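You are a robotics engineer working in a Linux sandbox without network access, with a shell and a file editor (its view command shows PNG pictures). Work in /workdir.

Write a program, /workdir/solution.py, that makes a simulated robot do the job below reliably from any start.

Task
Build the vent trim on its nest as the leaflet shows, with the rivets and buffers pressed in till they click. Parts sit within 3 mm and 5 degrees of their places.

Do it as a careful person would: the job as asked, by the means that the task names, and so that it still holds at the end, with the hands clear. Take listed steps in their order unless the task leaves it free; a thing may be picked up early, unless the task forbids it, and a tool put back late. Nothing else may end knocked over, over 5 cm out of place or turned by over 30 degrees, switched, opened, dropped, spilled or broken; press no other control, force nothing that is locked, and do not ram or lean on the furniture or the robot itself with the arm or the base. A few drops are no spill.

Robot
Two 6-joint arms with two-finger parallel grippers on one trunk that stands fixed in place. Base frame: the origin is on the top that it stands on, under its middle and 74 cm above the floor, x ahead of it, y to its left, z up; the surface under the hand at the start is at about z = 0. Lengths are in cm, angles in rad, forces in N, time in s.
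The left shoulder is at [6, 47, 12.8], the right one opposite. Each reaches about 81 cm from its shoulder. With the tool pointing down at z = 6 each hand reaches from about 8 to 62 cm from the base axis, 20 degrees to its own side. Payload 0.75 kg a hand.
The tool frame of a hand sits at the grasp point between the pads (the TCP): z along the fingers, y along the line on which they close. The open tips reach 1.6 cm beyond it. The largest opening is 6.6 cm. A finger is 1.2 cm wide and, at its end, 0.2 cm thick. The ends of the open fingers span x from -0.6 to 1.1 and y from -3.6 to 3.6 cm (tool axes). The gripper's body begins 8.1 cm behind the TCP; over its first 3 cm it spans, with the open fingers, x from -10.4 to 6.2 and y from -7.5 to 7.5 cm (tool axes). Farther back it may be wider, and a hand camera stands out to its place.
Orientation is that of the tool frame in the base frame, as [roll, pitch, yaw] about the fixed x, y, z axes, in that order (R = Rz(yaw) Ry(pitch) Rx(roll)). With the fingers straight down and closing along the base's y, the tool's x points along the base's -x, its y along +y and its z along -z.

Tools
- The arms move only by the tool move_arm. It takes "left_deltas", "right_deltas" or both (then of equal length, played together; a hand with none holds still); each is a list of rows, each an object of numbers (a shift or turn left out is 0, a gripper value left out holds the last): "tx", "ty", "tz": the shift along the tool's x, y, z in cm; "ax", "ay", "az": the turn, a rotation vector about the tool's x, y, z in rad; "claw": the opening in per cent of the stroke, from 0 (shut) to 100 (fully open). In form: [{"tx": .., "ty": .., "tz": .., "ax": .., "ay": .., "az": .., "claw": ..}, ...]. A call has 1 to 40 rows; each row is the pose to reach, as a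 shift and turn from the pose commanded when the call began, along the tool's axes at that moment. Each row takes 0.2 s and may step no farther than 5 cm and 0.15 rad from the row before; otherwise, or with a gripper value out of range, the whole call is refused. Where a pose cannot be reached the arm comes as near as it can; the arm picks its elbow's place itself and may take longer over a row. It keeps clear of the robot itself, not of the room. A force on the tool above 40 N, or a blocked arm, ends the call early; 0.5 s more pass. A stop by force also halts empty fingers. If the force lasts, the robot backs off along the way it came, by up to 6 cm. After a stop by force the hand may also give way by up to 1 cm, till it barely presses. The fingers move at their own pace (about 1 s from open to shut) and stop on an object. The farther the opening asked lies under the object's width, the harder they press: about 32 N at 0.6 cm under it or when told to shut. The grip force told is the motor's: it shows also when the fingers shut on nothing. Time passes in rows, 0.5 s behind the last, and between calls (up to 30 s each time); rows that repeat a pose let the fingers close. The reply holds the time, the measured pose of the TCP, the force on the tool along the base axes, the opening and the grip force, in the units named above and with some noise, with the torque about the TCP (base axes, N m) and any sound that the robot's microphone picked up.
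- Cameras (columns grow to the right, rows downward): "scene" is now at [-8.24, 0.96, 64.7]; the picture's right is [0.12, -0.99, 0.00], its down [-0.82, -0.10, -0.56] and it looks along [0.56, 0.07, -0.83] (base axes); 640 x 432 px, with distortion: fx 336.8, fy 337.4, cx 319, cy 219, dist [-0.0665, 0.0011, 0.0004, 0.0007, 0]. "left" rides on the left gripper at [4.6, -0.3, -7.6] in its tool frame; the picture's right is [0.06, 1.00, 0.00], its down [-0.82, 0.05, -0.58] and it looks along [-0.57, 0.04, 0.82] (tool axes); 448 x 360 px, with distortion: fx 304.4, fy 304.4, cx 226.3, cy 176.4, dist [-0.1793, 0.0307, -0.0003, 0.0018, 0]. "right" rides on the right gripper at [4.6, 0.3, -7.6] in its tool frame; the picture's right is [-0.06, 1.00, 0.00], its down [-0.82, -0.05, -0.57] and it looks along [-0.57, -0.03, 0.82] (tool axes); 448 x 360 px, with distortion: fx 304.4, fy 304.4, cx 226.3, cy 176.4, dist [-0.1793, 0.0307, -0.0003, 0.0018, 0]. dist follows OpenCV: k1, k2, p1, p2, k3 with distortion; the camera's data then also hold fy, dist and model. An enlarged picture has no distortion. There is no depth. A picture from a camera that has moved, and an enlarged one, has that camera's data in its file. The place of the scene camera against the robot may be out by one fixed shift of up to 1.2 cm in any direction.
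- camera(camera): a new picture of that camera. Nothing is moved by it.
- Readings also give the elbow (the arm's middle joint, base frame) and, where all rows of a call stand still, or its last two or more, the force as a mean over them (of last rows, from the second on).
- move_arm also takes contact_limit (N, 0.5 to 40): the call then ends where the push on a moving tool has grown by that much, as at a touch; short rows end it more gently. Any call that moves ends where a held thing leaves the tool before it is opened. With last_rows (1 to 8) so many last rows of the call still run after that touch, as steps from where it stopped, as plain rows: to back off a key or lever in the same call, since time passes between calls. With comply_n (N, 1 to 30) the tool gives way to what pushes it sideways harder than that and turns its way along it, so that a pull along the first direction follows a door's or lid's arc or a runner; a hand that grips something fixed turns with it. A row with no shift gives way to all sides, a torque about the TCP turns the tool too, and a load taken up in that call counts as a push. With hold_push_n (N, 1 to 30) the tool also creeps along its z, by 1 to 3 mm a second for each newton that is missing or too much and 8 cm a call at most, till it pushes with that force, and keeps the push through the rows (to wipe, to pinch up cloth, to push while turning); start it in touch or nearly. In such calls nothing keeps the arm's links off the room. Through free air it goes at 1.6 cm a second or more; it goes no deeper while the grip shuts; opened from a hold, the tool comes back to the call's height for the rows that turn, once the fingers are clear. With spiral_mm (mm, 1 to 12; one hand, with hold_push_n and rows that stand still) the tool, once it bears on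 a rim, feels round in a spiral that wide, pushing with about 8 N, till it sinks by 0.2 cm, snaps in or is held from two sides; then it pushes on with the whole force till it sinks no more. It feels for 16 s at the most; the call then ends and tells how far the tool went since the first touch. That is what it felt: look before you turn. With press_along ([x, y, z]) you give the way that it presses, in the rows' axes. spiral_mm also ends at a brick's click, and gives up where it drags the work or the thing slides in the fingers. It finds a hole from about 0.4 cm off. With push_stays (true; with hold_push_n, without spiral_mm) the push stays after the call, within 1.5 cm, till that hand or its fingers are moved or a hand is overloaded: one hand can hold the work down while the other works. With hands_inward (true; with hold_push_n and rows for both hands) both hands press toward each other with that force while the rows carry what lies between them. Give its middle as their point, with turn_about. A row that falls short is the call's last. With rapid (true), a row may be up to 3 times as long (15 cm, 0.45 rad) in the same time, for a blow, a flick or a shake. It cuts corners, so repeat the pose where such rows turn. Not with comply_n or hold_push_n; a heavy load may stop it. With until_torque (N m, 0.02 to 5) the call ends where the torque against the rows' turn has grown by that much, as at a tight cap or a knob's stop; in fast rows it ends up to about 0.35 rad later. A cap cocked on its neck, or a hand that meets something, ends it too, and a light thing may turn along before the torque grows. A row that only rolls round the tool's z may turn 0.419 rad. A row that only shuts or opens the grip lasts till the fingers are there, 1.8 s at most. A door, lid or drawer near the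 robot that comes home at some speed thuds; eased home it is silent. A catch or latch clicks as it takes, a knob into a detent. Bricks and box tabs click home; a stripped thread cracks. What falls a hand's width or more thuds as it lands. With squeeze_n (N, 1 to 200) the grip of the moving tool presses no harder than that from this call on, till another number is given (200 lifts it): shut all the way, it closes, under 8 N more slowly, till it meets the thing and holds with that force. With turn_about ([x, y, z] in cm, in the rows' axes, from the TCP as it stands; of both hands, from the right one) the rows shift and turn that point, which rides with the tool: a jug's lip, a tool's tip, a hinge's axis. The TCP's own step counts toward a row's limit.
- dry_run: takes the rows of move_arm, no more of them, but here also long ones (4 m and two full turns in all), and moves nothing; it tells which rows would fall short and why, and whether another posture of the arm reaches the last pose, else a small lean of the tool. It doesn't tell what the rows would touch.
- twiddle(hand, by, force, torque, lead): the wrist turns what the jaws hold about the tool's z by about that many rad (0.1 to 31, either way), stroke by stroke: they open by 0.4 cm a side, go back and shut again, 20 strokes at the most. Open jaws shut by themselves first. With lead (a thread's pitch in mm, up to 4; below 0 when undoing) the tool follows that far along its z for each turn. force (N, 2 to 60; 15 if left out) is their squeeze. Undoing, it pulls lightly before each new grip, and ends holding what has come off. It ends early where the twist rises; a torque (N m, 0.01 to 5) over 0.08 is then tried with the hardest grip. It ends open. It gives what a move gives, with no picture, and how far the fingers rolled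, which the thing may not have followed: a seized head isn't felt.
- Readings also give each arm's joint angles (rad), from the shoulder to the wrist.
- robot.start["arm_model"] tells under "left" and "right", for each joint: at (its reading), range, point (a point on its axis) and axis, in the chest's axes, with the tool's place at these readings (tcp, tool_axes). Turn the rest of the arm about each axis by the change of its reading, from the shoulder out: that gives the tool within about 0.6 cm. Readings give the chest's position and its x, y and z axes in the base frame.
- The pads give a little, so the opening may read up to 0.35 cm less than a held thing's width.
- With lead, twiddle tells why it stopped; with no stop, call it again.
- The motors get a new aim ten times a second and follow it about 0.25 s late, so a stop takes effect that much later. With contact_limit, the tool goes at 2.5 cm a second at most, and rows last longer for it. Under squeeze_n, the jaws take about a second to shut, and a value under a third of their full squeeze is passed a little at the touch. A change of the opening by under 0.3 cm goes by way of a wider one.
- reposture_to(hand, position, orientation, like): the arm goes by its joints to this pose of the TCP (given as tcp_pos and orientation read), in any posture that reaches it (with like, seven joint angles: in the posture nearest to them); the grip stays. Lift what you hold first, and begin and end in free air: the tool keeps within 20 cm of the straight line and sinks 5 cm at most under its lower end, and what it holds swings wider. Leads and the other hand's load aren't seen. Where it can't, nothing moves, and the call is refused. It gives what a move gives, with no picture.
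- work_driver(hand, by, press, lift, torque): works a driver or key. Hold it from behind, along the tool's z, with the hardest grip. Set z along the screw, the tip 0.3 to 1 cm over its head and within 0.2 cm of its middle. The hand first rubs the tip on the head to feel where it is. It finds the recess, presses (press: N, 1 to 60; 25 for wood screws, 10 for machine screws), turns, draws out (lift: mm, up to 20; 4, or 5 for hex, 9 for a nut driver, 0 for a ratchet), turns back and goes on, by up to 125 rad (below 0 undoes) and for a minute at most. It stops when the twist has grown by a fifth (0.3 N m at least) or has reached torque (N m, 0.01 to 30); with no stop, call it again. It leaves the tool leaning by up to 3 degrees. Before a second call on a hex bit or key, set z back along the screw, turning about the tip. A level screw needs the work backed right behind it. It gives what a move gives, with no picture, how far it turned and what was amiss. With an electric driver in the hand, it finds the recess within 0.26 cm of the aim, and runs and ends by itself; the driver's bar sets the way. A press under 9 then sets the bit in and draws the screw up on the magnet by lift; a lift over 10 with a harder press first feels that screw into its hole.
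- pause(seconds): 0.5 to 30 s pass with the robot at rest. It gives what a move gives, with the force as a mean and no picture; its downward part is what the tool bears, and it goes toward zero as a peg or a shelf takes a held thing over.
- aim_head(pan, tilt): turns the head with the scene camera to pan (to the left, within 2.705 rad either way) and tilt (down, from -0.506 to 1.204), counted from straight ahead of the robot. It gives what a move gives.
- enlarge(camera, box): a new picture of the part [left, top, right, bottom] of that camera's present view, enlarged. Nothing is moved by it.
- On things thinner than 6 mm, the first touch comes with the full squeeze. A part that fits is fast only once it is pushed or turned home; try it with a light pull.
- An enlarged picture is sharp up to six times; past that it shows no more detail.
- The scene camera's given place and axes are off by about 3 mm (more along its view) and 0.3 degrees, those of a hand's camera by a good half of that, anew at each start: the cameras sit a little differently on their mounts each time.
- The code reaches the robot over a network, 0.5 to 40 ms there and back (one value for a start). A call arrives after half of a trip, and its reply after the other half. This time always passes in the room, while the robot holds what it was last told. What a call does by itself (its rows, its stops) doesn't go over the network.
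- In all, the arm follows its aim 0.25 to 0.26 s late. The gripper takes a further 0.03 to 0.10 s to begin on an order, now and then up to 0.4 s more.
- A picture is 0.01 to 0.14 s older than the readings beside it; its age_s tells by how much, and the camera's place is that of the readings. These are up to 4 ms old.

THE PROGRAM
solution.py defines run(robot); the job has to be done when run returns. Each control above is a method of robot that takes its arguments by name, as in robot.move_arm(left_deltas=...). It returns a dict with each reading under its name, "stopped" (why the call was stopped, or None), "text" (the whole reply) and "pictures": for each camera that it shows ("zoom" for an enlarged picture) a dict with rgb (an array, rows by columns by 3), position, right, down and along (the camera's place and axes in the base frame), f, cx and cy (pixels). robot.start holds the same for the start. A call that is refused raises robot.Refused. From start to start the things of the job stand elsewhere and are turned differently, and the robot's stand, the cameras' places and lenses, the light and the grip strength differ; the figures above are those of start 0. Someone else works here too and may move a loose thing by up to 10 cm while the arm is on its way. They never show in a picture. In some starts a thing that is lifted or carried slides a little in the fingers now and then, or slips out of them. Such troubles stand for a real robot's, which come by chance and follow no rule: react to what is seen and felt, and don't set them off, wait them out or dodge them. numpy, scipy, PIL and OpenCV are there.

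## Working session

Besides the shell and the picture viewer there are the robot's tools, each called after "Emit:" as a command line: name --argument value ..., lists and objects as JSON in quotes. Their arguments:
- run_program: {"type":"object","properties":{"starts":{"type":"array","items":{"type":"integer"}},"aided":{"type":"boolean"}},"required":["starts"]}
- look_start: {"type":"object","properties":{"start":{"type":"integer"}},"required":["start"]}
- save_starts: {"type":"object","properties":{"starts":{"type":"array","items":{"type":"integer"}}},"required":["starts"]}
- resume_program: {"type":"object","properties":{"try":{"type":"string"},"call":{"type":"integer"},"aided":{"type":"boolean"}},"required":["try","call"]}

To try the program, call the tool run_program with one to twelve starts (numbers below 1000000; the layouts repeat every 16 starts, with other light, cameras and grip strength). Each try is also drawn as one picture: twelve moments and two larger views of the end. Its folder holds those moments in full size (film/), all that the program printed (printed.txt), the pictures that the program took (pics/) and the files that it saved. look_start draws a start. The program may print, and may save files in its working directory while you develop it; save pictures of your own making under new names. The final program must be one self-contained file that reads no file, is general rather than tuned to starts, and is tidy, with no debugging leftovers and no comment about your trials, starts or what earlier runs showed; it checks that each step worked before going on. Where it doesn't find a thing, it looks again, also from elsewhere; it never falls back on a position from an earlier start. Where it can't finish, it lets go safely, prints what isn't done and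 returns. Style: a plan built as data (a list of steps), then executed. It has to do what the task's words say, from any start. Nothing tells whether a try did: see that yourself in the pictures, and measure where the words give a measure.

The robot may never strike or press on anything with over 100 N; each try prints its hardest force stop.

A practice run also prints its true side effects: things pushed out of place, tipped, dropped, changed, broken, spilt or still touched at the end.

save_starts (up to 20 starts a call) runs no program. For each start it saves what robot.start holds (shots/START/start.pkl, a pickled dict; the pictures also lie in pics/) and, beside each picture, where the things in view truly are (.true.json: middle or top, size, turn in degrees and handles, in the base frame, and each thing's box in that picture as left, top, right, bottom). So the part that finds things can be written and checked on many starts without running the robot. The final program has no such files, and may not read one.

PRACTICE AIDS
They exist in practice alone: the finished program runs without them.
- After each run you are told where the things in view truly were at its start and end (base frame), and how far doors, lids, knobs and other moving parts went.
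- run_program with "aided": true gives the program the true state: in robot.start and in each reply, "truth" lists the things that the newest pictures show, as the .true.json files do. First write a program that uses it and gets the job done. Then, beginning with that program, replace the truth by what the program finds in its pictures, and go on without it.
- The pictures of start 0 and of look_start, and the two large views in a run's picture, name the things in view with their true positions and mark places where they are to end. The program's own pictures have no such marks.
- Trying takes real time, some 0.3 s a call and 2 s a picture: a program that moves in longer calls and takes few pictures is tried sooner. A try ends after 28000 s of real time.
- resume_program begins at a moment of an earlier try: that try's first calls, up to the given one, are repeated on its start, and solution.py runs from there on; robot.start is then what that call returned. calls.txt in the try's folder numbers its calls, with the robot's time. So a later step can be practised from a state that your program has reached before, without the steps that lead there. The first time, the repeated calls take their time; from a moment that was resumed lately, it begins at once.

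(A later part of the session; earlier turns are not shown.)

```bash
cd /workdir/dev/src; cat d_vision.py e_belief.py f_arm.py
```

```text
# ------------------------------------------------------------------ fitting shapes to pictures

Fit = namedtuple("Fit", "twist information support seen surprise")


class Picture:
    """A picture with its lens model; points are given in the camera's frame."""

    def __init__(self, data):
        self.rgb = np.asarray(data["rgb"], np.float32)
        self.size = np.array(self.rgb.shape[1::-1])
        self.focal = np.array([data["f"], data.get("fy", data["f"])])
        self.centre = np.array([data["cx"], data["cy"]])
        self.distortion = np.array(data.get("dist", np.zeros(5)), float)
        left, _, right = np.linalg.svd(np.c_[data["right"], data["down"], data["along"]])
        self.read_pose = shift(*data["position"])
        self.read_pose[:3, :3] = left @ right

    def project(self, points):
        flat = points[..., :2] / np.maximum(points[..., 2:], 1e-3)
        square = np.minimum((flat ** 2).sum(-1, keepdims=True), 2.5)
        k1, k2, p1, p2 = self.distortion[:4]
        scale = 1 + k1 * square + k2 * square ** 2 + 2 * flat.clip(-2, 2) @ [[p2], [p1]]
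        return (flat * scale + square * [p2, p1]) * self.focal + self.centre

    def rays(self, pixels):
        flat = ((np.array(pixels, float) - self.centre) / self.focal).reshape(-1, 1, 2)
        flat = (cv2.undistortPoints(flat, np.eye(3), self.distortion) if len(flat) else flat).reshape(-1, 2)
        return np.c_[flat, np.ones(len(flat))]

    def on_level(self, camera, pixels, level):
        """Where the rays through pixels meet a level plane, for a camera at that pose."""
        rays = self.rays(pixels) @ camera[:3, :3].T
        return camera[:3, 3] + rays * (level - camera[Z, 3]) / np.minimum(rays[:, 2:], -0.01)

    def shows(self, pixels, border=4):
        return ((pixels > border) & (pixels < self.size - 1 - border)).all(-1)

    @cached_property
    def smooth(self):
        return cv2.GaussianBlur(self.rgb, (0, 0), 0.9)

    @cached_property
    def grain(self):
        """The brightness slope that noise alone gives."""
        return 0.15 + 1.5 * np.median(np.abs(self.smooth[:, 2:] - self.smooth[:, :-2])[::3, ::3]) / 2

    @cached_property
    def edge_map(self):
        """Thin sharp edges; the two channels hold twice the angle of their normal."""
        def slopes(image):
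            return (cv2.Sobel(image, -1, 1, 0) + 1j * cv2.Sobel(image, -1, 0, 1)) / 8

        fine = (slopes(self.smooth) ** 2).mean(-1)
        wide = np.abs((slopes(cv2.GaussianBlur(self.rgb, (0, 0), 3.0)) ** 2).mean(-1))
        slope = np.sqrt(fine)
        strength = (np.abs(slope) - 1.15 * np.sqrt(wide)) / self.grain
        thin = cv2.Canny(np.int16(50 * slope.real), np.int16(50 * slope.imag),
                         75 * self.grain, 125 * self.grain, L2gradient=True) > 0
        edges = thin * np.clip(strength / 2.5 - 0.2, 0, 1) * fine / (np.abs(fine) + 1e-9)
        return np.dstack([edges.real, edges.imag]).astype(np.float32)

    def nearest_edges(self, pixels, normals, reach):
        """Offset along each normal to the best edge within reach, and how clear that edge is."""
        steps = np.arange(-np.ceil(reach.max()) - 6, np.ceil(reach.max()) + 7)
        lines = pixels[:, None] + steps[:, None] * normals[:, None]
        along = normals[:, None, ::-1] * [1, -1]
        profile = np.mean([sample(self.smooth, lines + side * along) for side in (-2, 0, 2)], 0)
        slope = length(profile[:, 5:-3] - profile[:, 3:-5]) / (2 * np.sqrt(3))
        wide = length(profile[:, 8:] - profile[:, :-8]) / (8 * np.sqrt(3))
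        before, peak, after = slope[:, :-2], slope[:, 1:-1], slope[:, 2:]
        strength = np.maximum(peak - 1.15 * wide[:, 1:-1], 0) / self.grain * ((peak > before) & (peak >= after))
        offset = steps[5:-5] + 0.5 * (after - before) / np.maximum(2 * peak - before - after, 1e-6)
        merit = np.sqrt(strength) * np.exp(-(offset / reach[:, None]) ** 2)
        best = np.arange(len(pixels)), merit.argmax(1)
        return offset[best].clip(steps[0], steps[-1]), np.clip(strength[best] / 1.2 - 0.4, 0, 1)


def sample(image, pixels):
    return cv2.remap(image, pixels.astype(np.float32), None, cv2.INTER_LINEAR, borderMode=cv2.BORDER_REPLICATE)


class Contour:
    """The visible outline of a shape in a picture, and how a small twist of the shape moves it."""
    MOST_POINTS = 450

    def __init__(self, picture, shape, pose, hidden=None):
        eye = np.linalg.inv(pose)[:3, 3]
        point, tangent, outward, weight = shape.outline(eye)
        keep = np.flatnonzero(picture.shows(picture.project(apply(pose, point))))
        stride = max(1, round(len(keep) / self.MOST_POINTS))
        keep = keep[::stride]
        clear = point[keep] + 0.06 * outward[keep] + 0.25 * unit(eye - point[keep])
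        keep = keep[~shape.hides(clear, eye)]
        if hidden:
            keep = keep[~hidden(apply(pose, point[keep]))]
        point, self.weight = point[keep], weight[keep]
        self.seen = self.weight.sum() * stride * EDGE_STEP
        self.pixels = picture.project(apply(pose, point))
        moves = [tangent[keep], *np.eye(3), *[np.cross(axis, point) for axis in np.eye(3)]]
        flows = np.stack([picture.project(apply(pose, point + 1e-3 * move)) - self.pixels for move in moves], -1) * 1e3
        self.normals, self.flow = unit(flows[:, ::-1, 0] * [1, -1]), flows[..., 1:]
        self.slope = np.einsum("ni,nij->nj", self.normals, self.flow)
        self.noise = np.hypot(0.45, 0.018 * picture.focal[0] / length(eye - point))

    def stiffness(self):
        """The mean square of the outline's shift in pixels, as a quadratic form of the twist."""
        return self.slope.T @ (self.weight[:, None] * self.slope) / self.weight.sum()

    def importance(self):
        """Weights that favour edges of a rare direction, such as the ends of a long part."""
        common = self.normals.T @ (self.weight[:, None] * self.normals) / self.weight.sum()
        rarity = (self.normals @ np.linalg.inv(common + 0.05 * np.eye(2)) * self.normals).sum(1)
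        return self.weight * rarity / (self.weight @ rarity)


def rough_twist(picture, contour, spread):
    """The twist within the spread that lays the contour on edges best, by an annealed random search."""
    random = np.random.default_rng(0)
    prior, stiffness = np.linalg.inv(spread), contour.stiffness()
    few = slice(None, None, 1 + len(contour.pixels) // 250)
    pixels, flow, weight = contour.pixels[few], contour.flow[few], contour.importance()[few]
    angle = 2 * heading(contour.normals[few])
    wanted = np.c_[np.cos(angle), np.sin(angle)].astype(np.float32)
    finest = max(1.3, 1.3 * np.median(contour.noise))
    widest = np.clip(0.3 * np.sqrt(np.trace(stiffness @ spread)), finest, 3 * finest + 3)
    twists = random.normal(size=(1500, 6)) @ np.linalg.cholesky(spread).T * np.linspace(0, 1.8, 1500)[:, None] ** 0.5
    for blur in np.geomspace(widest, finest, 4):
        field = cv2.GaussianBlur(picture.edge_map, (0, 0), blur) * np.float32(2.5 * blur)
        for step in (0.8, 0.5, 0.3):
            places = pixels + (twists @ flow.reshape(-1, 6).T).reshape(len(twists), -1, 2)
            match = np.einsum("tni,ni->tn", sample(field, places), wanted).clip(0, 1) @ weight / weight.sum()
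            best = twists[np.argsort(0.004 * ((twists @ prior) * twists).sum(1) - match)[:40]]
            scatter = np.linalg.cholesky(np.linalg.inv(4 * prior + stiffness / (step * blur) ** 2))
            twists = np.r_[best, np.repeat(best, 7, 0) + random.normal(size=(280, 6)) @ scatter.T]
    return twists[0]


def fit_shape(picture, shape, pose, spread, hidden):
    """Fits a shape, expected at a pose in the camera's frame with a covariance, to the picture."""
    twist, prior = np.zeros(6), np.linalg.inv(spread)
    contour = Contour(picture, shape, pose, hidden)
    if len(contour.pixels) >= 15 and np.trace(contour.stiffness() @ spread) > np.median(contour.noise) ** 2:
        twist = rough_twist(picture, contour, spread)
    for reach in (5.0, 3.5, 3.0):
        contour = Contour(picture, shape, pose @ from_twist(twist), hidden)
        if len(contour.pixels) < 15:
            return Fit(twist, np.zeros((6, 6)), 0.0, 0.0, 0.0)
        offset, clarity = picture.nearest_edges(contour.pixels, contour.normals, reach * contour.noise)
        independent = np.clip(contour.seen / 0.4, 4, 25) / contour.weight.sum()
        for _ in range(4):
            agreement = clarity * np.exp(-(offset / (0.8 * reach * contour.noise)) ** 2)
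            weighted = contour.slope.T * (independent * contour.weight * agreement / contour.noise ** 2)
            information = weighted @ contour.slope
            step = np.linalg.solve(information + prior, weighted @ offset - prior @ twist)
            twist, offset = twist + step, offset - contour.slope @ step
    support = np.average(agreement, weights=contour.weight * contour.importance())
    return Fit(twist, information, support, contour.seen, twist @ prior @ twist)


def sweep(picture, camera, shape, rest, centre, reach, count, taken=None):
    """The best poses for a shape that rests, turned any way, within reach of a centre.

    The picture's edges and the shape's outline are both cast on a level plane and correlated.
    """
    points = apply(rest, shape.edges[:, 0])
    radius, level = length(points[:, :2]).max(), centre[Z] + 0.8 * points[:, Z].max()
    cell = max(0.08, radius / 40, np.max(reach) / 150)
    inner = int((radius + 2) / cell)
    outer = inner + np.ceil(np.broadcast_to(reach, 2) / cell).astype(int)

    def cast(pixels, normals, weights, half):
        places = picture.on_level(camera, pixels, level) - centre
        steps = picture.on_level(camera, pixels + normals[:, ::-1] * [1, -1], level) - centre - places
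        cells = np.rint(places[:, :2] / cell).astype(int)
        keep = (np.abs(cells) <= half).all(1)
        angle, amount = 2 * heading(steps), weights * length(steps) / cell
        grid = np.zeros((*(2 * np.broadcast_to(half, 2) + 1), 2), np.float32)
        np.add.at(grid, tuple((cells[keep] + half).T), (np.c_[np.cos(angle), np.sin(angle)] * amount[:, None])[keep])
        return grid

    rows, columns = np.nonzero(picture.edge_map.any(-1))
    places = picture.on_level(camera, np.c_[columns, rows], 0.0)
    keep = (np.abs(places - centre)[:, :2] < (outer + 20) * cell).all(1)
    if taken:
        keep[keep] = ~taken(places[keep])
    rows, columns = rows[keep], columns[keep]
    edges = picture.edge_map[rows, columns]
    normals = np.c_[np.cos(heading(edges) / 2), np.sin(heading(edges) / 2)]
    field = 3 * cv2.GaussianBlur(cast(np.c_[columns, rows], normals, length(edges), outer), (0, 0), 1.1)
    field /= np.maximum(length(field), 1)[..., None]
    found = []
    for yaw in np.arange(0, 2 * np.pi, 2.2 * cell / radius):
        pose = shift(*centre) @ turn(Z, yaw) @ rest
        contour = Contour(picture, shape, between(camera, pose))
        if len(contour.pixels) >= 15:
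            template = cast(contour.pixels, contour.normals, contour.importance(), inner)
            scores = cv2.matchTemplate(field, template / length(template).sum(), cv2.TM_CCORR)
            best = np.unravel_index(scores.argmax(), scores.shape)
            found.append((scores[best], shift(*(best - outer + inner) * cell) @ pose))
    poses = []
    for score, pose in sorted(found, key=lambda item: -item[0]):
        corners = apply(pose, shape.corners)
        if all(length(corners - apply(other, shape.corners)).max() > 10 * cell for _, other in poses):
            poses.append((score, pose))
    return poses[:count]
# ------------------------------------------------------------------ what is known, and how well


class Belief:
    """A Kalman filter over all unknown errors. A frame is anything with pose() and unknowns()."""

    def __init__(self):
        self.mean, self.covariance = np.zeros(0), np.zeros((0, 0))

    def add(self, sigma):
        first = len(self.mean)
        self.mean = np.r_[self.mean, np.zeros(len(sigma))]
        self.covariance = block_diag(self.covariance, np.diag(np.square(sigma)))
        return np.arange(first, len(self.mean))

    def relate(self, base, frame):
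        """The frame's pose in the base frame, and its twist for a change of each unknown."""
        poses = base.pose(), frame.pose()
        pose, slope = between(*poses), np.zeros((6, len(self.mean)))
        for which, moved in enumerate((base, frame)):
            for i in moved.unknowns():
                self.mean[i] += 1e-3
                nudged = (moved.pose(), poses[1]) if which == 0 else (poses[0], moved.pose())
                self.mean[i] -= 1e-3
                change = between(pose, between(*nudged))
                spin = (change - change.T)[[2, 0, 1], [1, 2, 0]] / 2
                slope[:, i] += np.r_[change[:3, 3], spin] * 1e3
        return pose, slope

    def spread(self, slope):
        return slope @ self.covariance @ slope.T

    def update(self, slope, spread, fit):
        """Takes in a fit that was made with this spread as its prior."""
        gain = self.covariance @ slope.T @ np.linalg.inv(spread)
        remaining = np.linalg.inv(np.linalg.inv(spread) + fit.information)
        self.mean += gain @ fit.twist
        self.covariance -= gain @ (spread - remaining) @ gain.T
        self.covariance = (self.covariance + self.covariance.T) / 2

    def redefine(self, index, slope):
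        """Makes these unknowns zero-mean errors that follow the present ones by the given slope."""
        change = np.eye(len(self.mean))
        change[index] = slope
        self.mean[index], self.covariance = 0, change @ self.covariance @ change.T

    def loosen(self, index, covariance):
        self.covariance[np.ix_(index, index)] += covariance

    def fade(self, index, kept, sigma):
        self.mean[index] *= kept
        self.covariance[index] *= kept
        self.covariance[:, index] *= kept
        self.loosen(index, np.diag(np.square(sigma)) * (1 - kept ** 2))


class Frame:
    """A frame given by a function for its pose and the unknowns which that function reads."""

    def __init__(self, pose, index=()):
        self.pose, self.index = pose, index

    def unknowns(self):
        return self.index


TABLE = Frame(shift)


class Body:
    """A thing whose pose is followed; it rests on the table, on another body or in a hand."""

    def __init__(self, belief):
        self.belief, self.index = belief, belief.add(np.zeros(6))
        self.kind, self.shape, self.parent, self.anchor = None, None, TABLE, np.eye(4)

    def local_pose(self):
        return self.anchor @ from_twist(self.belief.mean[self.index])

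    def pose(self):
        return self.parent.pose() @ self.local_pose()

    def unknowns(self):
        return [*self.parent.unknowns(), *self.index]

    def set(self, kind, local_pose, parent=TABLE):
        self.kind, self.shape, self.parent, self.anchor = kind, kind.shape, parent, local_pose
        self.belief.redefine(self.index, 0)

    def hand_to(self, parent):
        self.anchor, slope = self.belief.relate(parent, self)
        self.parent = parent
        self.belief.redefine(self.index, slope)

    def fold(self):
        self.anchor = self.local_pose()
        self.belief.mean[self.index] = 0

    def leeway(self, sigma):
        """The covariance of its twist for shifts and turns of these sizes along the base's axes.

        A turn counts as the way that it moves the body's far end.
        """
        radius = length(self.shape.corners).max()
        axes = block_diag(self.pose()[:3, :3], self.pose()[:3, :3] / radius)
        return axes.T @ np.diag(np.square(sigma)) @ axes

    def loosen(self, sigma):
        self.belief.loosen(self.index, self.leeway(sigma))
# ------------------------------------------------------------------ moving an arm

STROKE = 6.6
FLEX = [0.02] * 3 + [0.001] * 3
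COMPLIANCE = np.array([3.0, 2.85, 3.0, 9.0, 7.5, 9.0]) / 1e5      # rad per N cm
FRICTION = np.array([4.0, 2.2, 5.0, 1.6, 1.0, 3.7]) / 1e3         # lag of each joint, in rad
FRICTION_BY_LOAD = np.array([0, 1.35, 0, 0, 0, 0]) / 1e5          # more lag, in rad per N cm


class Trouble(Exception):
    """A step did not go as planned."""


def gravity_torque(side, joints):
    """The torque that the arm's own weight puts on each joint, in N cm."""
    frames = joint_frames(side, joints)
    shoulder, elbow, wrist, tool = (frames[i][:3, 3] for i in (1, 2, 3, 5))
    centres = np.array([(shoulder + 2 * elbow) / 3, (elbow + wrist) / 2, (wrist + tool) / 2])
    return np.array([np.cross(centres[first:] - frame[:3, 3], -7.85 * UP).sum(0) @ frame[:3, axis]
                     for frame, axis, first in zip(frames, JOINT_AXES, (0, 0, 1, 2, 2, 2))])


def moved_balls(pose, balls):
    centres = apply(pose, balls[:, :3])
    return np.concatenate([centres, np.broadcast_to(balls[:, 3:], centres.shape[:-1] + (1,))], -1)


class Arm:
    """An arm as a frame: pose() is where its tool truly is, which the readings only come near."""

    def __init__(self, cell, side):
        self.cell, self.belief, self.side = cell, cell.belief, side
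        self.zeros = self.belief.add([0.025, 0.012, 0.012, 0.06, 0.06, 0.06])
        self.base = self.belief.add([0.7, 0.7, 0.4])
        self.flex = self.belief.add(FLEX)
        self.mount = self.belief.add([0.2] * 3 + [0.004] * 3)
        self.read(cell.robot.start)
        self.camera_seat = between(self.read_pose, cell.lenses[side].read_pose)
        self.command = shift(z=0.6) @ self.read_pose
        self.trend = np.zeros(6)            # the way each joint last moved, from -1 to 1
        self.trim = np.zeros((2, 6))        # learnt corrections for either way
        self.held = None

    def read(self, reply):
        roll, pitch, yaw = reply[self.side + "_orientation"]
        self.read_pose = shift(*reply[self.side + "_tcp_pos"]) @ turn(Z, yaw) @ turn(Y, pitch) @ turn(X, roll)
        self.joints = joints_for(self.side, self.read_pose)
        self.width = reply[self.side + "_width"]

    def unknowns(self):
        return [*self.zeros, *self.base, *self.flex]

    def pose(self):
        errors = self.belief.mean
        return (shift(*errors[self.base]) @ tool_pose(self.side, self.joints + errors[self.zeros])
                @ from_twist(errors[self.flex]))

    def tip(self):
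        return self.pose() @ TIP

    def joints_at(self, tips):
        """The joint readings at which the fingertips truly have these poses."""
        errors = self.belief.mean
        poses = shift(*-errors[self.base]) @ tips @ np.linalg.inv(from_twist(errors[self.flex]) @ TIP)
        return joints_for(self.side, poses) - errors[self.zeros]

    def link_balls(self, joints):
        frames = joint_frames(self.side, joints)
        upper = np.array([(ELBOW_OFFSET * share ** 3, 0, UPPER_ARM * share, 4.2) for share in (0.7, 0.85, 1)])
        fore = np.array([(0, 0, FOREARM * share, 4.0) for share in np.arange(1, 7) / 7])
        return np.concatenate([moved_balls(frames[1], upper), moved_balls(frames[2], fore)], -2)

    def balls(self):
        hand = moved_balls(self.pose(), np.r_[HAND_BALLS, finger_balls(round(self.width, 1))[::3]])
        return np.r_[self.link_balls(self.joints), hand]

    def aim(self, joints, push=0.0):
        """The pose to command so that the joints come to rest at these angles, pushing down so hard."""
        torque = gravity_torque(self.side, joints)
        if push:
            tip = (tool_pose(self.side, joints + self.belief.mean[self.zeros]) @ TIP)[:3, 3]
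            torque += push * tool_jacobian(self.side, joints + self.belief.mean[self.zeros], tip)[Z]
        lag = self.trend * (FRICTION + FRICTION_BY_LOAD * np.abs(torque)) + (self.shares() * self.trim).sum(0)
        return tool_pose(self.side, joints + lag - COMPLIANCE * torque)

    def shares(self):
        return np.array([1 - self.trend, 1 + self.trend]) / 2

    def send(self, commands, opening=None, **options):
        for first in range(0, len(commands), 40):
            batch = commands[first:first + 40]
            rows = [dict(zip(("tx", "ty", "tz", "ax", "ay", "az"), to_twist(between(self.command, pose)).tolist()))
                    for pose in batch]
            if opening is not None:
                rows[0]["claw"] = float(np.clip(100 * opening / STROKE, 0, 100))
            reply = self.cell.note(self.cell.robot.move_arm(**{self.side + "_deltas": rows}, **options))
            self.command = self.read_pose if reply["stopped"] else batch[-1]
            if reply["stopped"]:
                raise Trouble(reply["stopped"])

    def follow(self, tips, pushes=0.0, opening=None):
        """Takes the fingertips through poses, one to a row."""
        commands, last = [self.command], self.joints
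        for joints, push in zip(self.joints_at(tips), np.broadcast_to(pushes, len(tips))):
            if np.isnan(joints).any():
                raise Trouble("a pose is out of reach")
            self.trend = np.clip(self.trend + (joints - last) / 2e-4, -1, 1)
            commands += list(straight(commands[-1], self.aim(joints, push), 4.8, 0.14))
            last = joints
        travelled = length(tips[-1, :3, 3] - self.tip()[:3, 3]) / 15 + length(last - self.joints)
        self.send(commands[1:], opening)
        self.belief.fade(self.flex, np.exp(-travelled ** 2), FLEX)

    def slide(self, tip, pace=1.0, opening=None):
        """A straight move of the fingertips; pace is the step for each row."""
        self.follow(straight(self.tip(), tip, pace, 0.08 * pace, eased=True), opening=opening)

    def settle(self, tip, within=0.03):
        """A straight move through free air, repeated until the fingertips are truly there."""
        for _ in range(6):
            self.slide(tip)
            self.trim += self.shares() * np.clip(self.joints_at(tip) - self.joints, -0.006, 0.006) * 0.9
            miss = to_twist(between(self.tip(), tip))
            if length(miss[:3]) < within and length(miss[3:]) < within / 8:
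                break

    def synchronise(self):
        """Rows count from the commanded pose, which is not told; a move to a given pose makes it known."""
        pose = self.command = self.aim(self.joints)
        angles = [np.arctan2(pose[Z, Y], pose[Z, Z]), -np.arcsin(pose[Z, X]), heading(pose[:, X])]
        self.cell.note(self.cell.robot.reposture_to(hand=self.side, position=pose[:3, 3].tolist(),
                                                    orientation=np.array(angles).tolist()))

    def grip(self, opening):
        self.send([self.command], opening)


def straight(start, end, step, turn_step, eased=False):
    """Poses from start (left out) to end."""
    twist = to_twist(between(start, end))
    count = int(max(length(twist[:3]) / step, length(twist[3:]) / turn_step) + 1)
    shares = ease(count) if eased else np.arange(1, count + 1) / count
    return np.array([start @ from_twist(twist * share) for share in shares])


def ease(count):
    """Shares of a way, for at least count steps, that begin and end gently."""
    steps = np.r_[0.3, np.ones(max(count - 1, 0)), 0.5, 0.2]
    return np.cumsum(steps) / steps.sum()
```

```bash
cd /workdir/dev/src; cat g_cell.py h_routes.py i_survey.py
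```

```text
# ------------------------------------------------------------------ the work cell

JITTER = np.diag([0.005] * 3 + [0.0003] * 3) ** 2
RESTING = [0.4, 0.4, 0.01, 0.01, 0.01, 0.4]         # how a thing may have slid on its support
ASKEW = [0.3, 0.3, 0.3, 0.5, 0.5, 0.5]              # how it may have slipped or tipped
SEEN, WELL_SEEN = 0.5, 0.75                         # shares of an outline that the picture bears out
BENCH = (65.0, 43.0)                                # half the bench's length and depth, about the nest

POLE_BALLS = np.array([(0, 0, -1, 6.0), (0, 0, 5, 4.5)] + [(-0.25 * z, 0, z, 3.8) for z in range(10, 50, 5)])
FOOT_BALLS = np.array([(0, 0, 2, 7.5), (0, 0, 11, 7.0), (0, 0, 17, 5.0), (-11, 0, 2, 8.0)]
                      + [(8 * np.cos(a), 8 * np.sin(a), 0, 2.4) for a in np.arange(20) * np.pi / 10])
STAND_BALLS = np.concatenate([POLE_BALLS] + [FOOT_BALLS + [x, y, 0, 0] for x, y, _ in SHOULDER.values()])


class View:
    """A fresh picture as a frame; it holds until an arm moves."""

    def __init__(self, cell, camera, picture):
        self.cell, self.camera, self.picture, self.arm = cell, camera, picture, cell.arms.get(camera)
        self.errors = self.arm.mount if self.arm else cell.scene_errors

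    def unknowns(self):
        return [*(self.arm.unknowns() if self.arm else ()), *self.errors]

    def pose(self):
        error = from_twist(self.cell.belief.mean[self.errors])
        if self.arm:
            return self.arm.pose() @ self.arm.camera_seat @ error
        return self.picture.read_pose @ error

    def pixels(self, points):
        return self.picture.project(apply(np.linalg.inv(self.pose()), points))

    def hidden(self, points, ignore=None):
        """Which points, in the base frame, lie behind the robot or a known thing."""
        eye = self.pose()[:3, 3]
        rays = unit(eye - points)
        solids = [(body.pose(), body.shape) for body in self.cell.bodies if body is not ignore]
        balls = [STAND_BALLS]
        for arm in self.cell.arms.values():
            solids.append((arm.pose(), finger_shape(round(arm.width, 1), grown=0.08)))
            balls.append(arm.link_balls(arm.joints))
            if arm is not self.arm:
                balls.append(moved_balls(arm.pose(), HAND_BALLS))
        balls = np.concatenate(balls)
        depth = rays @ (eye - balls[:, :3]).T
        hidden = ((length(eye - balls[:, :3]) ** 2 - depth ** 2 < balls[:, 3] ** 2)
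                  & (depth > 0) & (depth < length(eye - points)[:, None] + balls[:, 3] / 2)).any(1)
        for pose, shape in solids:
            inward = np.linalg.inv(pose)
            hidden[~hidden] = shape.hides(apply(inward, (points + 0.25 * rays)[~hidden]), apply(inward, eye)[0])
        return hidden


class Cell:
    """The robot and everything it knows about its surroundings."""

    def __init__(self, robot):
        self.robot, self.belief, self.bodies, self.heard = robot, Belief(), [], ""
        self.lenses = {camera: Picture(data) for camera, data in robot.start["pictures"].items()}
        self.scene_errors = self.belief.add([0.7] * 3 + [0.005] * 3)
        self.arms = {side: Arm(self, side) for side in SHOULDER}
        self.spare = Body(self.belief)

    def note(self, reply):
        for arm in self.arms.values():
            arm.read(reply)
        self.heard += reply["text"]
        return reply

    def known(self, kind):
        return [body for body in self.bodies if body.kind is kind]

    def other(self, arm):
        return next(other for other in self.arms.values() if other is not arm)

    # Looking

    def outlook(self, camera):
        """What a camera would see now, without taking a picture."""
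        return View(self, camera, self.lenses[camera])

    def look(self, camera, points=None, margin=1.0):
        """A picture; with points, one enlarged to show those of them that are in view."""
        if points is None:
            return View(self, camera, Picture(self.robot.camera(camera=camera)["pictures"][camera]))
        outlook = self.outlook(camera)
        size = outlook.picture.size
        pixels = outlook.pixels(points).clip(0, size)
        border = margin * outlook.picture.focal[0] / length(points - outlook.pose()[:3, 3]).min()
        share = np.clip(((np.ptp(pixels, axis=0) + 2 * border) / size).max(), 1 / 6, 1)
        if share > 0.85:
            return self.look(camera)
        return self.enlarge(camera, (pixels.min(0) + pixels.max(0)) / 2, share)

    def enlarge(self, camera, centre, share):
        size = self.lenses[camera].size
        corner = np.clip(centre - share * size / 2, 0, size - share * size)
        frame = np.rint(np.r_[corner, corner + share * size]).astype(int).tolist()
        return View(self, camera, Picture(self.robot.enlarge(camera=camera, box=frame)["pictures"]["zoom"]))

    def fit(self, view, body, leeway=None):
        """Fits a body to a view. Returns the fit and a function that takes it into the belief."""
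        pose, slope = self.belief.relate(view, body)
        extra = np.zeros((6, 6)) if leeway is None else body.leeway(leeway)
        spread, camera = self.belief.spread(slope) + extra + JITTER, view.pose()
        fit = fit_shape(view.picture, body.shape, pose, spread, lambda points: view.hidden(apply(camera, points), body))

        def accept():
            self.belief.loosen(body.index, extra)
            self.belief.update(slope, spread, fit)
            body.fold()

        return fit, accept

    def observe(self, view, body, leeway=None):
        """Updates the belief from a view of a body, which may have moved by the leeway."""
        fit, accept = self.fit(view, body)
        if leeway is not None and fit.seen and (fit.support < WELL_SEEN or fit.surprise > 12):
            loose, accept_loose = self.fit(view, body, leeway)
            if loose.support > fit.support + 0.08 or fit.surprise > 12:
                fit, accept = loose, accept_loose
        if fit.support > SEEN:
            accept()
        return fit

    def in_sight(self, camera, body):
        """The points of a body's outline that a camera can see."""
        outlook, pose = self.outlook(camera), body.pose()
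        points = apply(pose, body.shape.outline(between(pose, outlook.pose())[:3, 3])[0][::4])
        points = points[outlook.picture.shows(outlook.pixels(points))]
        return points[~outlook.hidden(points, body)]

    def track(self, body, cameras, leeway=None, beside=None):
        """Looks at a body with each camera that can see it; returns how well each bore it out."""
        supports = []
        for camera in cameras:
            points = self.in_sight(camera, body)
            if len(points) >= 10:
                view = self.look(camera, points, 1.2 if beside is None else 2.0)
                if beside is not None:
                    self.observe(view, beside)
                fit = self.observe(view, body, leeway)
                if fit.seen:
                    supports.append(fit.support)
        return supports

    # Keeping clear

    def clearance(self, arm, ignore=()):
        """A function for the least gap between sets of balls and everything but the arm itself."""
        things = [body for body in self.bodies if body.kind is not LEAFLET and body not in (arm.held, *ignore)]
        cloud = np.concatenate([apply(body.pose(), body.shape.cloud) for body in things])
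        tree = cKDTree(cloud, balanced_tree=False)
        others = np.r_[STAND_BALLS, self.other(arm).balls() + [0, 0, 0, 2.0]]
        bench = np.linalg.inv(self.known(NEST)[0].pose())
        boards = [body.shape.hulls[0].equations @ np.linalg.inv(body.pose()) for body in self.known(LEAFLET)]

        def gap(balls):
            if len(balls) > 100:
                return np.concatenate([gap(some) for some in np.array_split(balls, 1 + len(balls) // 100)])
            centres, radii = balls[..., :3].reshape(-1, 3), balls[..., 3].ravel()
            distance = np.minimum(centres[:, Z], BENCH[X] - apply(bench, centres)[:, X])
            distance = np.minimum(distance, (cdist(centres, others[:, :3]) - others[:, 3]).min(1))
            for planes in boards:
                distance = np.minimum(distance, (centres @ planes[:, :3].T + planes[:, 3]).max(1) - 0.3)
            low = centres[:, Z] - radii < cloud[:, Z].max() + 1.5
            distance[low] = np.minimum(distance[low], tree.query(centres[low], eps=0.1, distance_upper_bound=6)[0])
            return (distance - radii).reshape(balls.shape[:-1]).min(-1)

        return gap
# ------------------------------------------------------------------ choosing poses and routes


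def tip_pose(numbers):
    """A fingertip pose from x, y, z, yaw, sideways lean and lean (above zero with the camera up)."""
    x, y, z, yaw, sideways, lean = np.moveaxis(np.asarray(numbers, float), -1, 0)
    return shift(x, y, z) @ turn(Z, yaw) @ turn(X, sideways) @ turn(Y, np.pi + lean)


def tip_numbers(pose):
    angles = (np.arctan2(-pose[..., X, Y], pose[..., Y, Y]), np.arcsin(pose[..., Z, Y].clip(-1, 1)), lean_of(pose))
    return np.concatenate([pose[..., :3, 3], np.stack(angles, -1)], -1)


def lean_of(pose):
    return np.arctan2(pose[..., Z, X], -pose[..., Z, Z])


def arm_balls(arm, tips, opening):
    """The balls that fill the arm, its hand and its load at each fingertip pose."""
    hand = [HAND_BALLS + [0, 0, 0, 0.3], finger_balls(round(opening, 1))]
    if arm.held:
        cloud = apply(arm.held.local_pose(), arm.held.shape.sparse_cloud)
        hand.append(np.c_[cloud, np.full(len(cloud), 0.3)])
    return np.concatenate([arm.link_balls(arm.joints_at(tips)),
                           moved_balls(tips @ np.linalg.inv(TIP), np.concatenate(hand))], -2)


def strain(arm, tips):
    """How awkward fingertip poses are for the arm; infinite where it cannot take them."""
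    margin = joint_margin(arm.joints_at(tips))
    return np.where(margin > 0.06, 0.1 / np.maximum(margin, 0.06), np.inf)


def crowding(arm, gap, tips, opening, least):
    """How close fingertip poses bring the arm to things; infinite under the least gap."""
    gaps = gap(arm_balls(arm, tips, opening))
    return np.where(gaps > least, 0.05 / np.maximum(gaps - least + 0.05, 0.05), np.inf)


def route(arm, goal, opening):
    """Fingertip poses, one to a row, that lead clear of everything to the goal, as low as may be."""
    gap, random = arm.cell.clearance(arm), np.random.default_rng(0)
    start, end = tip_numbers(arm.tip()), tip_numbers(goal)
    by_joints = tool_pose(arm.side, np.linspace(arm.joints, arm.joints_at(goal), 30))
    turned = np.unwrap(np.r_[start[3], tip_numbers(by_joints)[:, 3]])[-1]
    end[3] += 2 * np.pi * np.round((turned - end[3]) / (2 * np.pi))
    share = np.linspace(0, 1, 121)[:, None]
    ends = np.minimum(gap(arm_balls(arm, tip_pose([start, end]), opening)) - 0.15, 1.2)
    least = np.interp(share[::3, 0], [0, 0.25, 0.75, 1], [ends[0], 1.2, 1.2, ends[1]])
    margin = min(0.03, joint_margin(arm.joints) - 0.01)
    for attempt in range(1500):
        bends = np.zeros((2, 6))
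        bends[:, Z] = 1.5 * attempt
        if attempt > 5:
            bends = random.normal(size=(2, 6)) * [14, 14, 12, 1.0, 0.25, 0.6] * min(0.3 + attempt / 200, 1.6)
            bends[:, Z] = np.abs(bends[:, Z]) + 2
        numbers = start + share * (end - start) + 4 * share * (1 - share) * (bends[0] + share * (bends[1] - bends[0]))
        tips = tip_pose(numbers)
        joints = arm.joints_at(tips)
        if joint_margin(joints).min() < margin or np.abs(np.diff(joints, axis=0)).max() > 0.2:
            continue
        if (gap(arm_balls(arm, tips[::3], opening)) > least).all():
            steps = np.diff(numbers, axis=0)
            effort = np.r_[0, np.cumsum(np.max([length(steps[:, :3]) / 3.6, length(steps[:, 3:]) / 0.125,
                                                np.abs(np.diff(joints, axis=0)).max(1) / 0.2], 0))]
            shares = np.interp(ease(int(effort[-1]) + 1) * effort[-1], effort, share[:, 0])
            return tip_pose(np.transpose([np.interp(shares, share[:, 0], column) for column in numbers.T]))
    raise Trouble("there is no clear route")


def travel(arm, goal, opening=None):
    arm.follow(route(arm, goal, max(arm.width, opening or 0)), opening=opening)


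def park(arm):
    """Takes the hand up beside the work, from where its camera still sees the nest."""
    nest = arm.cell.known(NEST)[0].pose()
    y = np.clip(SHOULDER[arm.side][Y], nest[Y, 3] - BENCH[X] + 18, None)
    goal = tip_pose([27, y, 24, heading(nest[:3, 3] - [27, y, 0]), 0, -0.25])
    if length(to_twist(between(arm.tip(), goal))) > 2:
        travel(arm, goal, None if arm.held else STROKE)


def viewpoints(arm, point, distance, least):
    """Clear fingertip poses from which the hand's camera looks at a point."""
    turns = tip_pose([(0, 0, 0, yaw, sideways, lean) for yaw in np.arange(12) * np.pi / 6
                      for sideways in (-0.35, 0, 0.35) for lean in (-0.3, 0.1, 0.5)])
    aim = between(TIP, arm.camera_seat) @ [0, -0.2 * distance, distance, 1]
    tips = shift(*(point - (turns @ aim)[:, :3]).T) @ turns
    tips = tips[strain(arm, tips) < 0.6]
    return tips[np.isfinite(crowding(arm, arm.cell.clearance(arm), tips, STROKE, least))] if len(tips) else tips
# ------------------------------------------------------------------ finding things

LARGE = (HOLDER, CARRIER, RIM)
SMALL = (BAR, LONG_VANE, SHORT_VANE, BUFFER, RIVET)
FOUND = 0.62                                        # the support asked of a thing that is seen anew

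Patch = namedtuple("Patch", "points size weight")


def missing(cell, kinds):
    return [kind for kind in kinds if len(cell.known(kind)) < kind.count]


def adopt(cell, view, guesses, leeway=RESTING):
    """Takes the best of some guesses (kind, pose) as a new body, if the view bears it out."""
    body, best = cell.spare, (FOUND, None, None, None)
    for kind, pose in guesses:
        body.set(kind, pose)
        pose = pose @ from_twist(cell.fit(view, body, leeway)[0].twist * (leeway[X] > 1))
        for doubt, rest in enumerate((RESTING, ASKEW)):
            body.set(kind, pose)
            fit = cell.fit(view, body, rest)[0]
            merit = fit.support - 0.1 * doubt
            if merit > best[0] and fit.seen > 2 * length(kind.shape.corners).max():
                best = merit, kind, pose, rest
            if not 0.35 < fit.support < 0.8:
                break
    if best[1] is None:
        return None
    body.set(*best[1:3])
    cell.fit(view, body, best[3])[1]()
    cell.bodies.append(body)
    cell.spare = Body(cell.belief)
    return body


def find_large(cell, view, kind):
    for _, pose in sweep(view.picture, view.pose(), kind.shape, np.eye(4), np.array([34.0, 0, 0]), (38, 66), 6):
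        close = cell.look(view.camera, apply(pose, kind.shape.corners), 2.5)
        poses = sweep(close.picture, close.pose(), kind.shape, np.eye(4), pose[:3, 3], 2.5, 2)
        if adopt(cell, close, [(kind, pose) for _, pose in poses]):
            return


def find_leaflet(cell, view):
    """The leaflet stands somewhere behind the nest and faces it."""
    nest = cell.known(NEST)[0].pose()
    guesses = [(LEAFLET, nest @ shift(x, y) @ turn(Z, yaw))
               for x, y, yaw in product((-5, 0, 5), (14, 18, 22), (-0.1, 0.1))]
    adopt(cell, view, guesses, [2.0, 1.5, 0.01, 0.01, 0.01, 2.5])


def patches(cell, view):
    """Clusters of edges on the bench that no known thing explains."""
    rows, columns = np.nonzero(length(view.picture.edge_map) > 0.3)
    pixels, camera = np.c_[columns, rows], view.pose()
    if not len(pixels):
        return np.zeros((0, 4))
    points = view.picture.on_level(camera, pixels, 0.0)
    free = (np.abs(apply(np.linalg.inv(cell.known(NEST)[0].pose()), points)[:, :2]) < np.subtract(BENCH, 1.5)).all(1)
    for x, y in ((0, 0), (1, 1), (1, -1), (-1, 1), (-1, -1)):
        free[free] = ~view.hidden(points[free] + [0.35 * x, 0.35 * y, -0.1])
    points = view.picture.on_level(camera, pixels, 0.6)[free]
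    return np.c_[points, length(view.picture.edge_map[rows, columns][free])
                 * length(points - camera[:3, 3]) / view.picture.focal[0]]


def clusters(marks):
    """Groups weighted points that lie close together, the strongest group first."""
    if not len(marks):
        return []
    cells = tuple(((marks[:, :2] - marks[:, :2].min(0)) / 0.25).astype(int).T)
    grid = np.zeros(np.max(cells, 1) + 1, bool)
    grid[cells] = True
    labels = ndimage.label(ndimage.binary_dilation(grid), np.ones((3, 3)))[0][cells]
    groups = [marks[labels == label] for label in np.flatnonzero(np.bincount(labels, marks[:, 3]) > 1.2)]
    return sorted((Patch(group[:, :3], length(np.ptp(group[:, :2], axis=0)), group[:, 3].sum()) for group in groups),
                  key=lambda patch: -patch.weight)


def identify(cell, camera, patch):
    """Looks closely at a patch and adopts the missing parts that lie in it."""
    centre = np.r_[(patch.points.min(0) + patch.points.max(0))[:2] / 2, 0]
    view = None
    while True:
        kinds = [kind for kind in missing(cell, SMALL) if length(kind.shape.high - kind.shape.low) < 2 * patch.size + 1]
        if not kinds:
            return
        view = view or cell.look(camera, patch.points, 2.0)
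        for group in ([kind for kind in kinds if not kind.round], [kind for kind in kinds if kind.round]):
            guesses = [(score, kind, pose) for kind in group for rest in kind.rests for score, pose in
                       sweep(view.picture, view.pose(), kind.shape, rest, centre, patch.size / 2 + 0.5, 2, view.hidden)]
            if adopt(cell, view, [guess[1:] for guess in sorted(guesses, key=lambda guess: -guess[0])[:4]]):
                break
        else:
            return
        if patch.size < 4.5:
            return


def scan(cell, camera):
    """Searches all that a camera sees for the things that are missing."""
    if missing(cell, LARGE):
        view = cell.look(camera)
        for kind in missing(cell, LARGE):
            find_large(cell, view, kind)
    if missing(cell, SMALL):
        tiles = 3 if camera == "scene" else 2
        views = [cell.enlarge(camera, (np.array(tile) + 0.5) / tiles * cell.lenses[camera].size, 1.04 / tiles)
                 for tile in product(range(tiles), repeat=2)]
        for patch in clusters(np.concatenate([patches(cell, view) for view in views]))[:25]:
            identify(cell, camera, patch)


def calibrate_fingers(cell, view):
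    """The open fingers show how the camera sits on the hand."""
    pose, slope = cell.belief.relate(view, view.arm)
    spread = cell.belief.spread(slope) + 9 * JITTER
    fit = fit_shape(view.picture, finger_shape(STROKE, sections=2), pose, spread, None)
    if fit.support > SEEN:
        cell.belief.update(slope, spread, fit)


def calibrate(cell, arm):
    """Looks at the large things from widely different postures, which shows the arm's errors."""
    marks = [body for body in cell.bodies if body.kind in (NEST, *LARGE)]
    spots = [apply(body.pose(), [x, 0, 0])[0] for body in marks for x in ((-11, 11) if body.kind is NEST else (0,))]
    tips = np.concatenate([viewpoints(arm, spot, 23, 3.5) for spot in spots])
    joints, visited = arm.joints_at(tips) * [1.5, 1, 1, 1, 1, 0.4], [arm.joints * [1.5, 1, 1, 1, 1, 0.4]]
    chosen = []
    for _ in range(7):
        chosen.append(cdist(joints, visited).min(1).argmax())
        visited.append(joints[chosen[-1]])
    for tip in sorted(tips[chosen], key=lambda tip: arm.joints_at(tip)[5]):
        try:
            travel(arm, tip, STROKE)
        except Trouble:
            continue
        view = cell.look(arm.side)
        calibrate_fingers(cell, view)
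        sights = [(len(cell.in_sight(arm.side, body)), body) for body in marks]
        for count, body in sorted(sights, key=lambda sight: -sight[0]):
            if count > 100:
                cell.observe(view, body, RESTING)


def survey(cell):
    find_large(cell, cell.look("scene"), NEST)
    if missing(cell, [NEST]):
        raise Trouble("the nest is not to be seen")
    for arm in cell.arms.values():
        park(arm)
    cell.track(cell.known(NEST)[0], ["scene"])
    find_leaflet(cell, cell.look("scene"))
    scan(cell, "scene")
    for arm in cell.arms.values():
        calibrate(cell, arm)
        park(arm)
```

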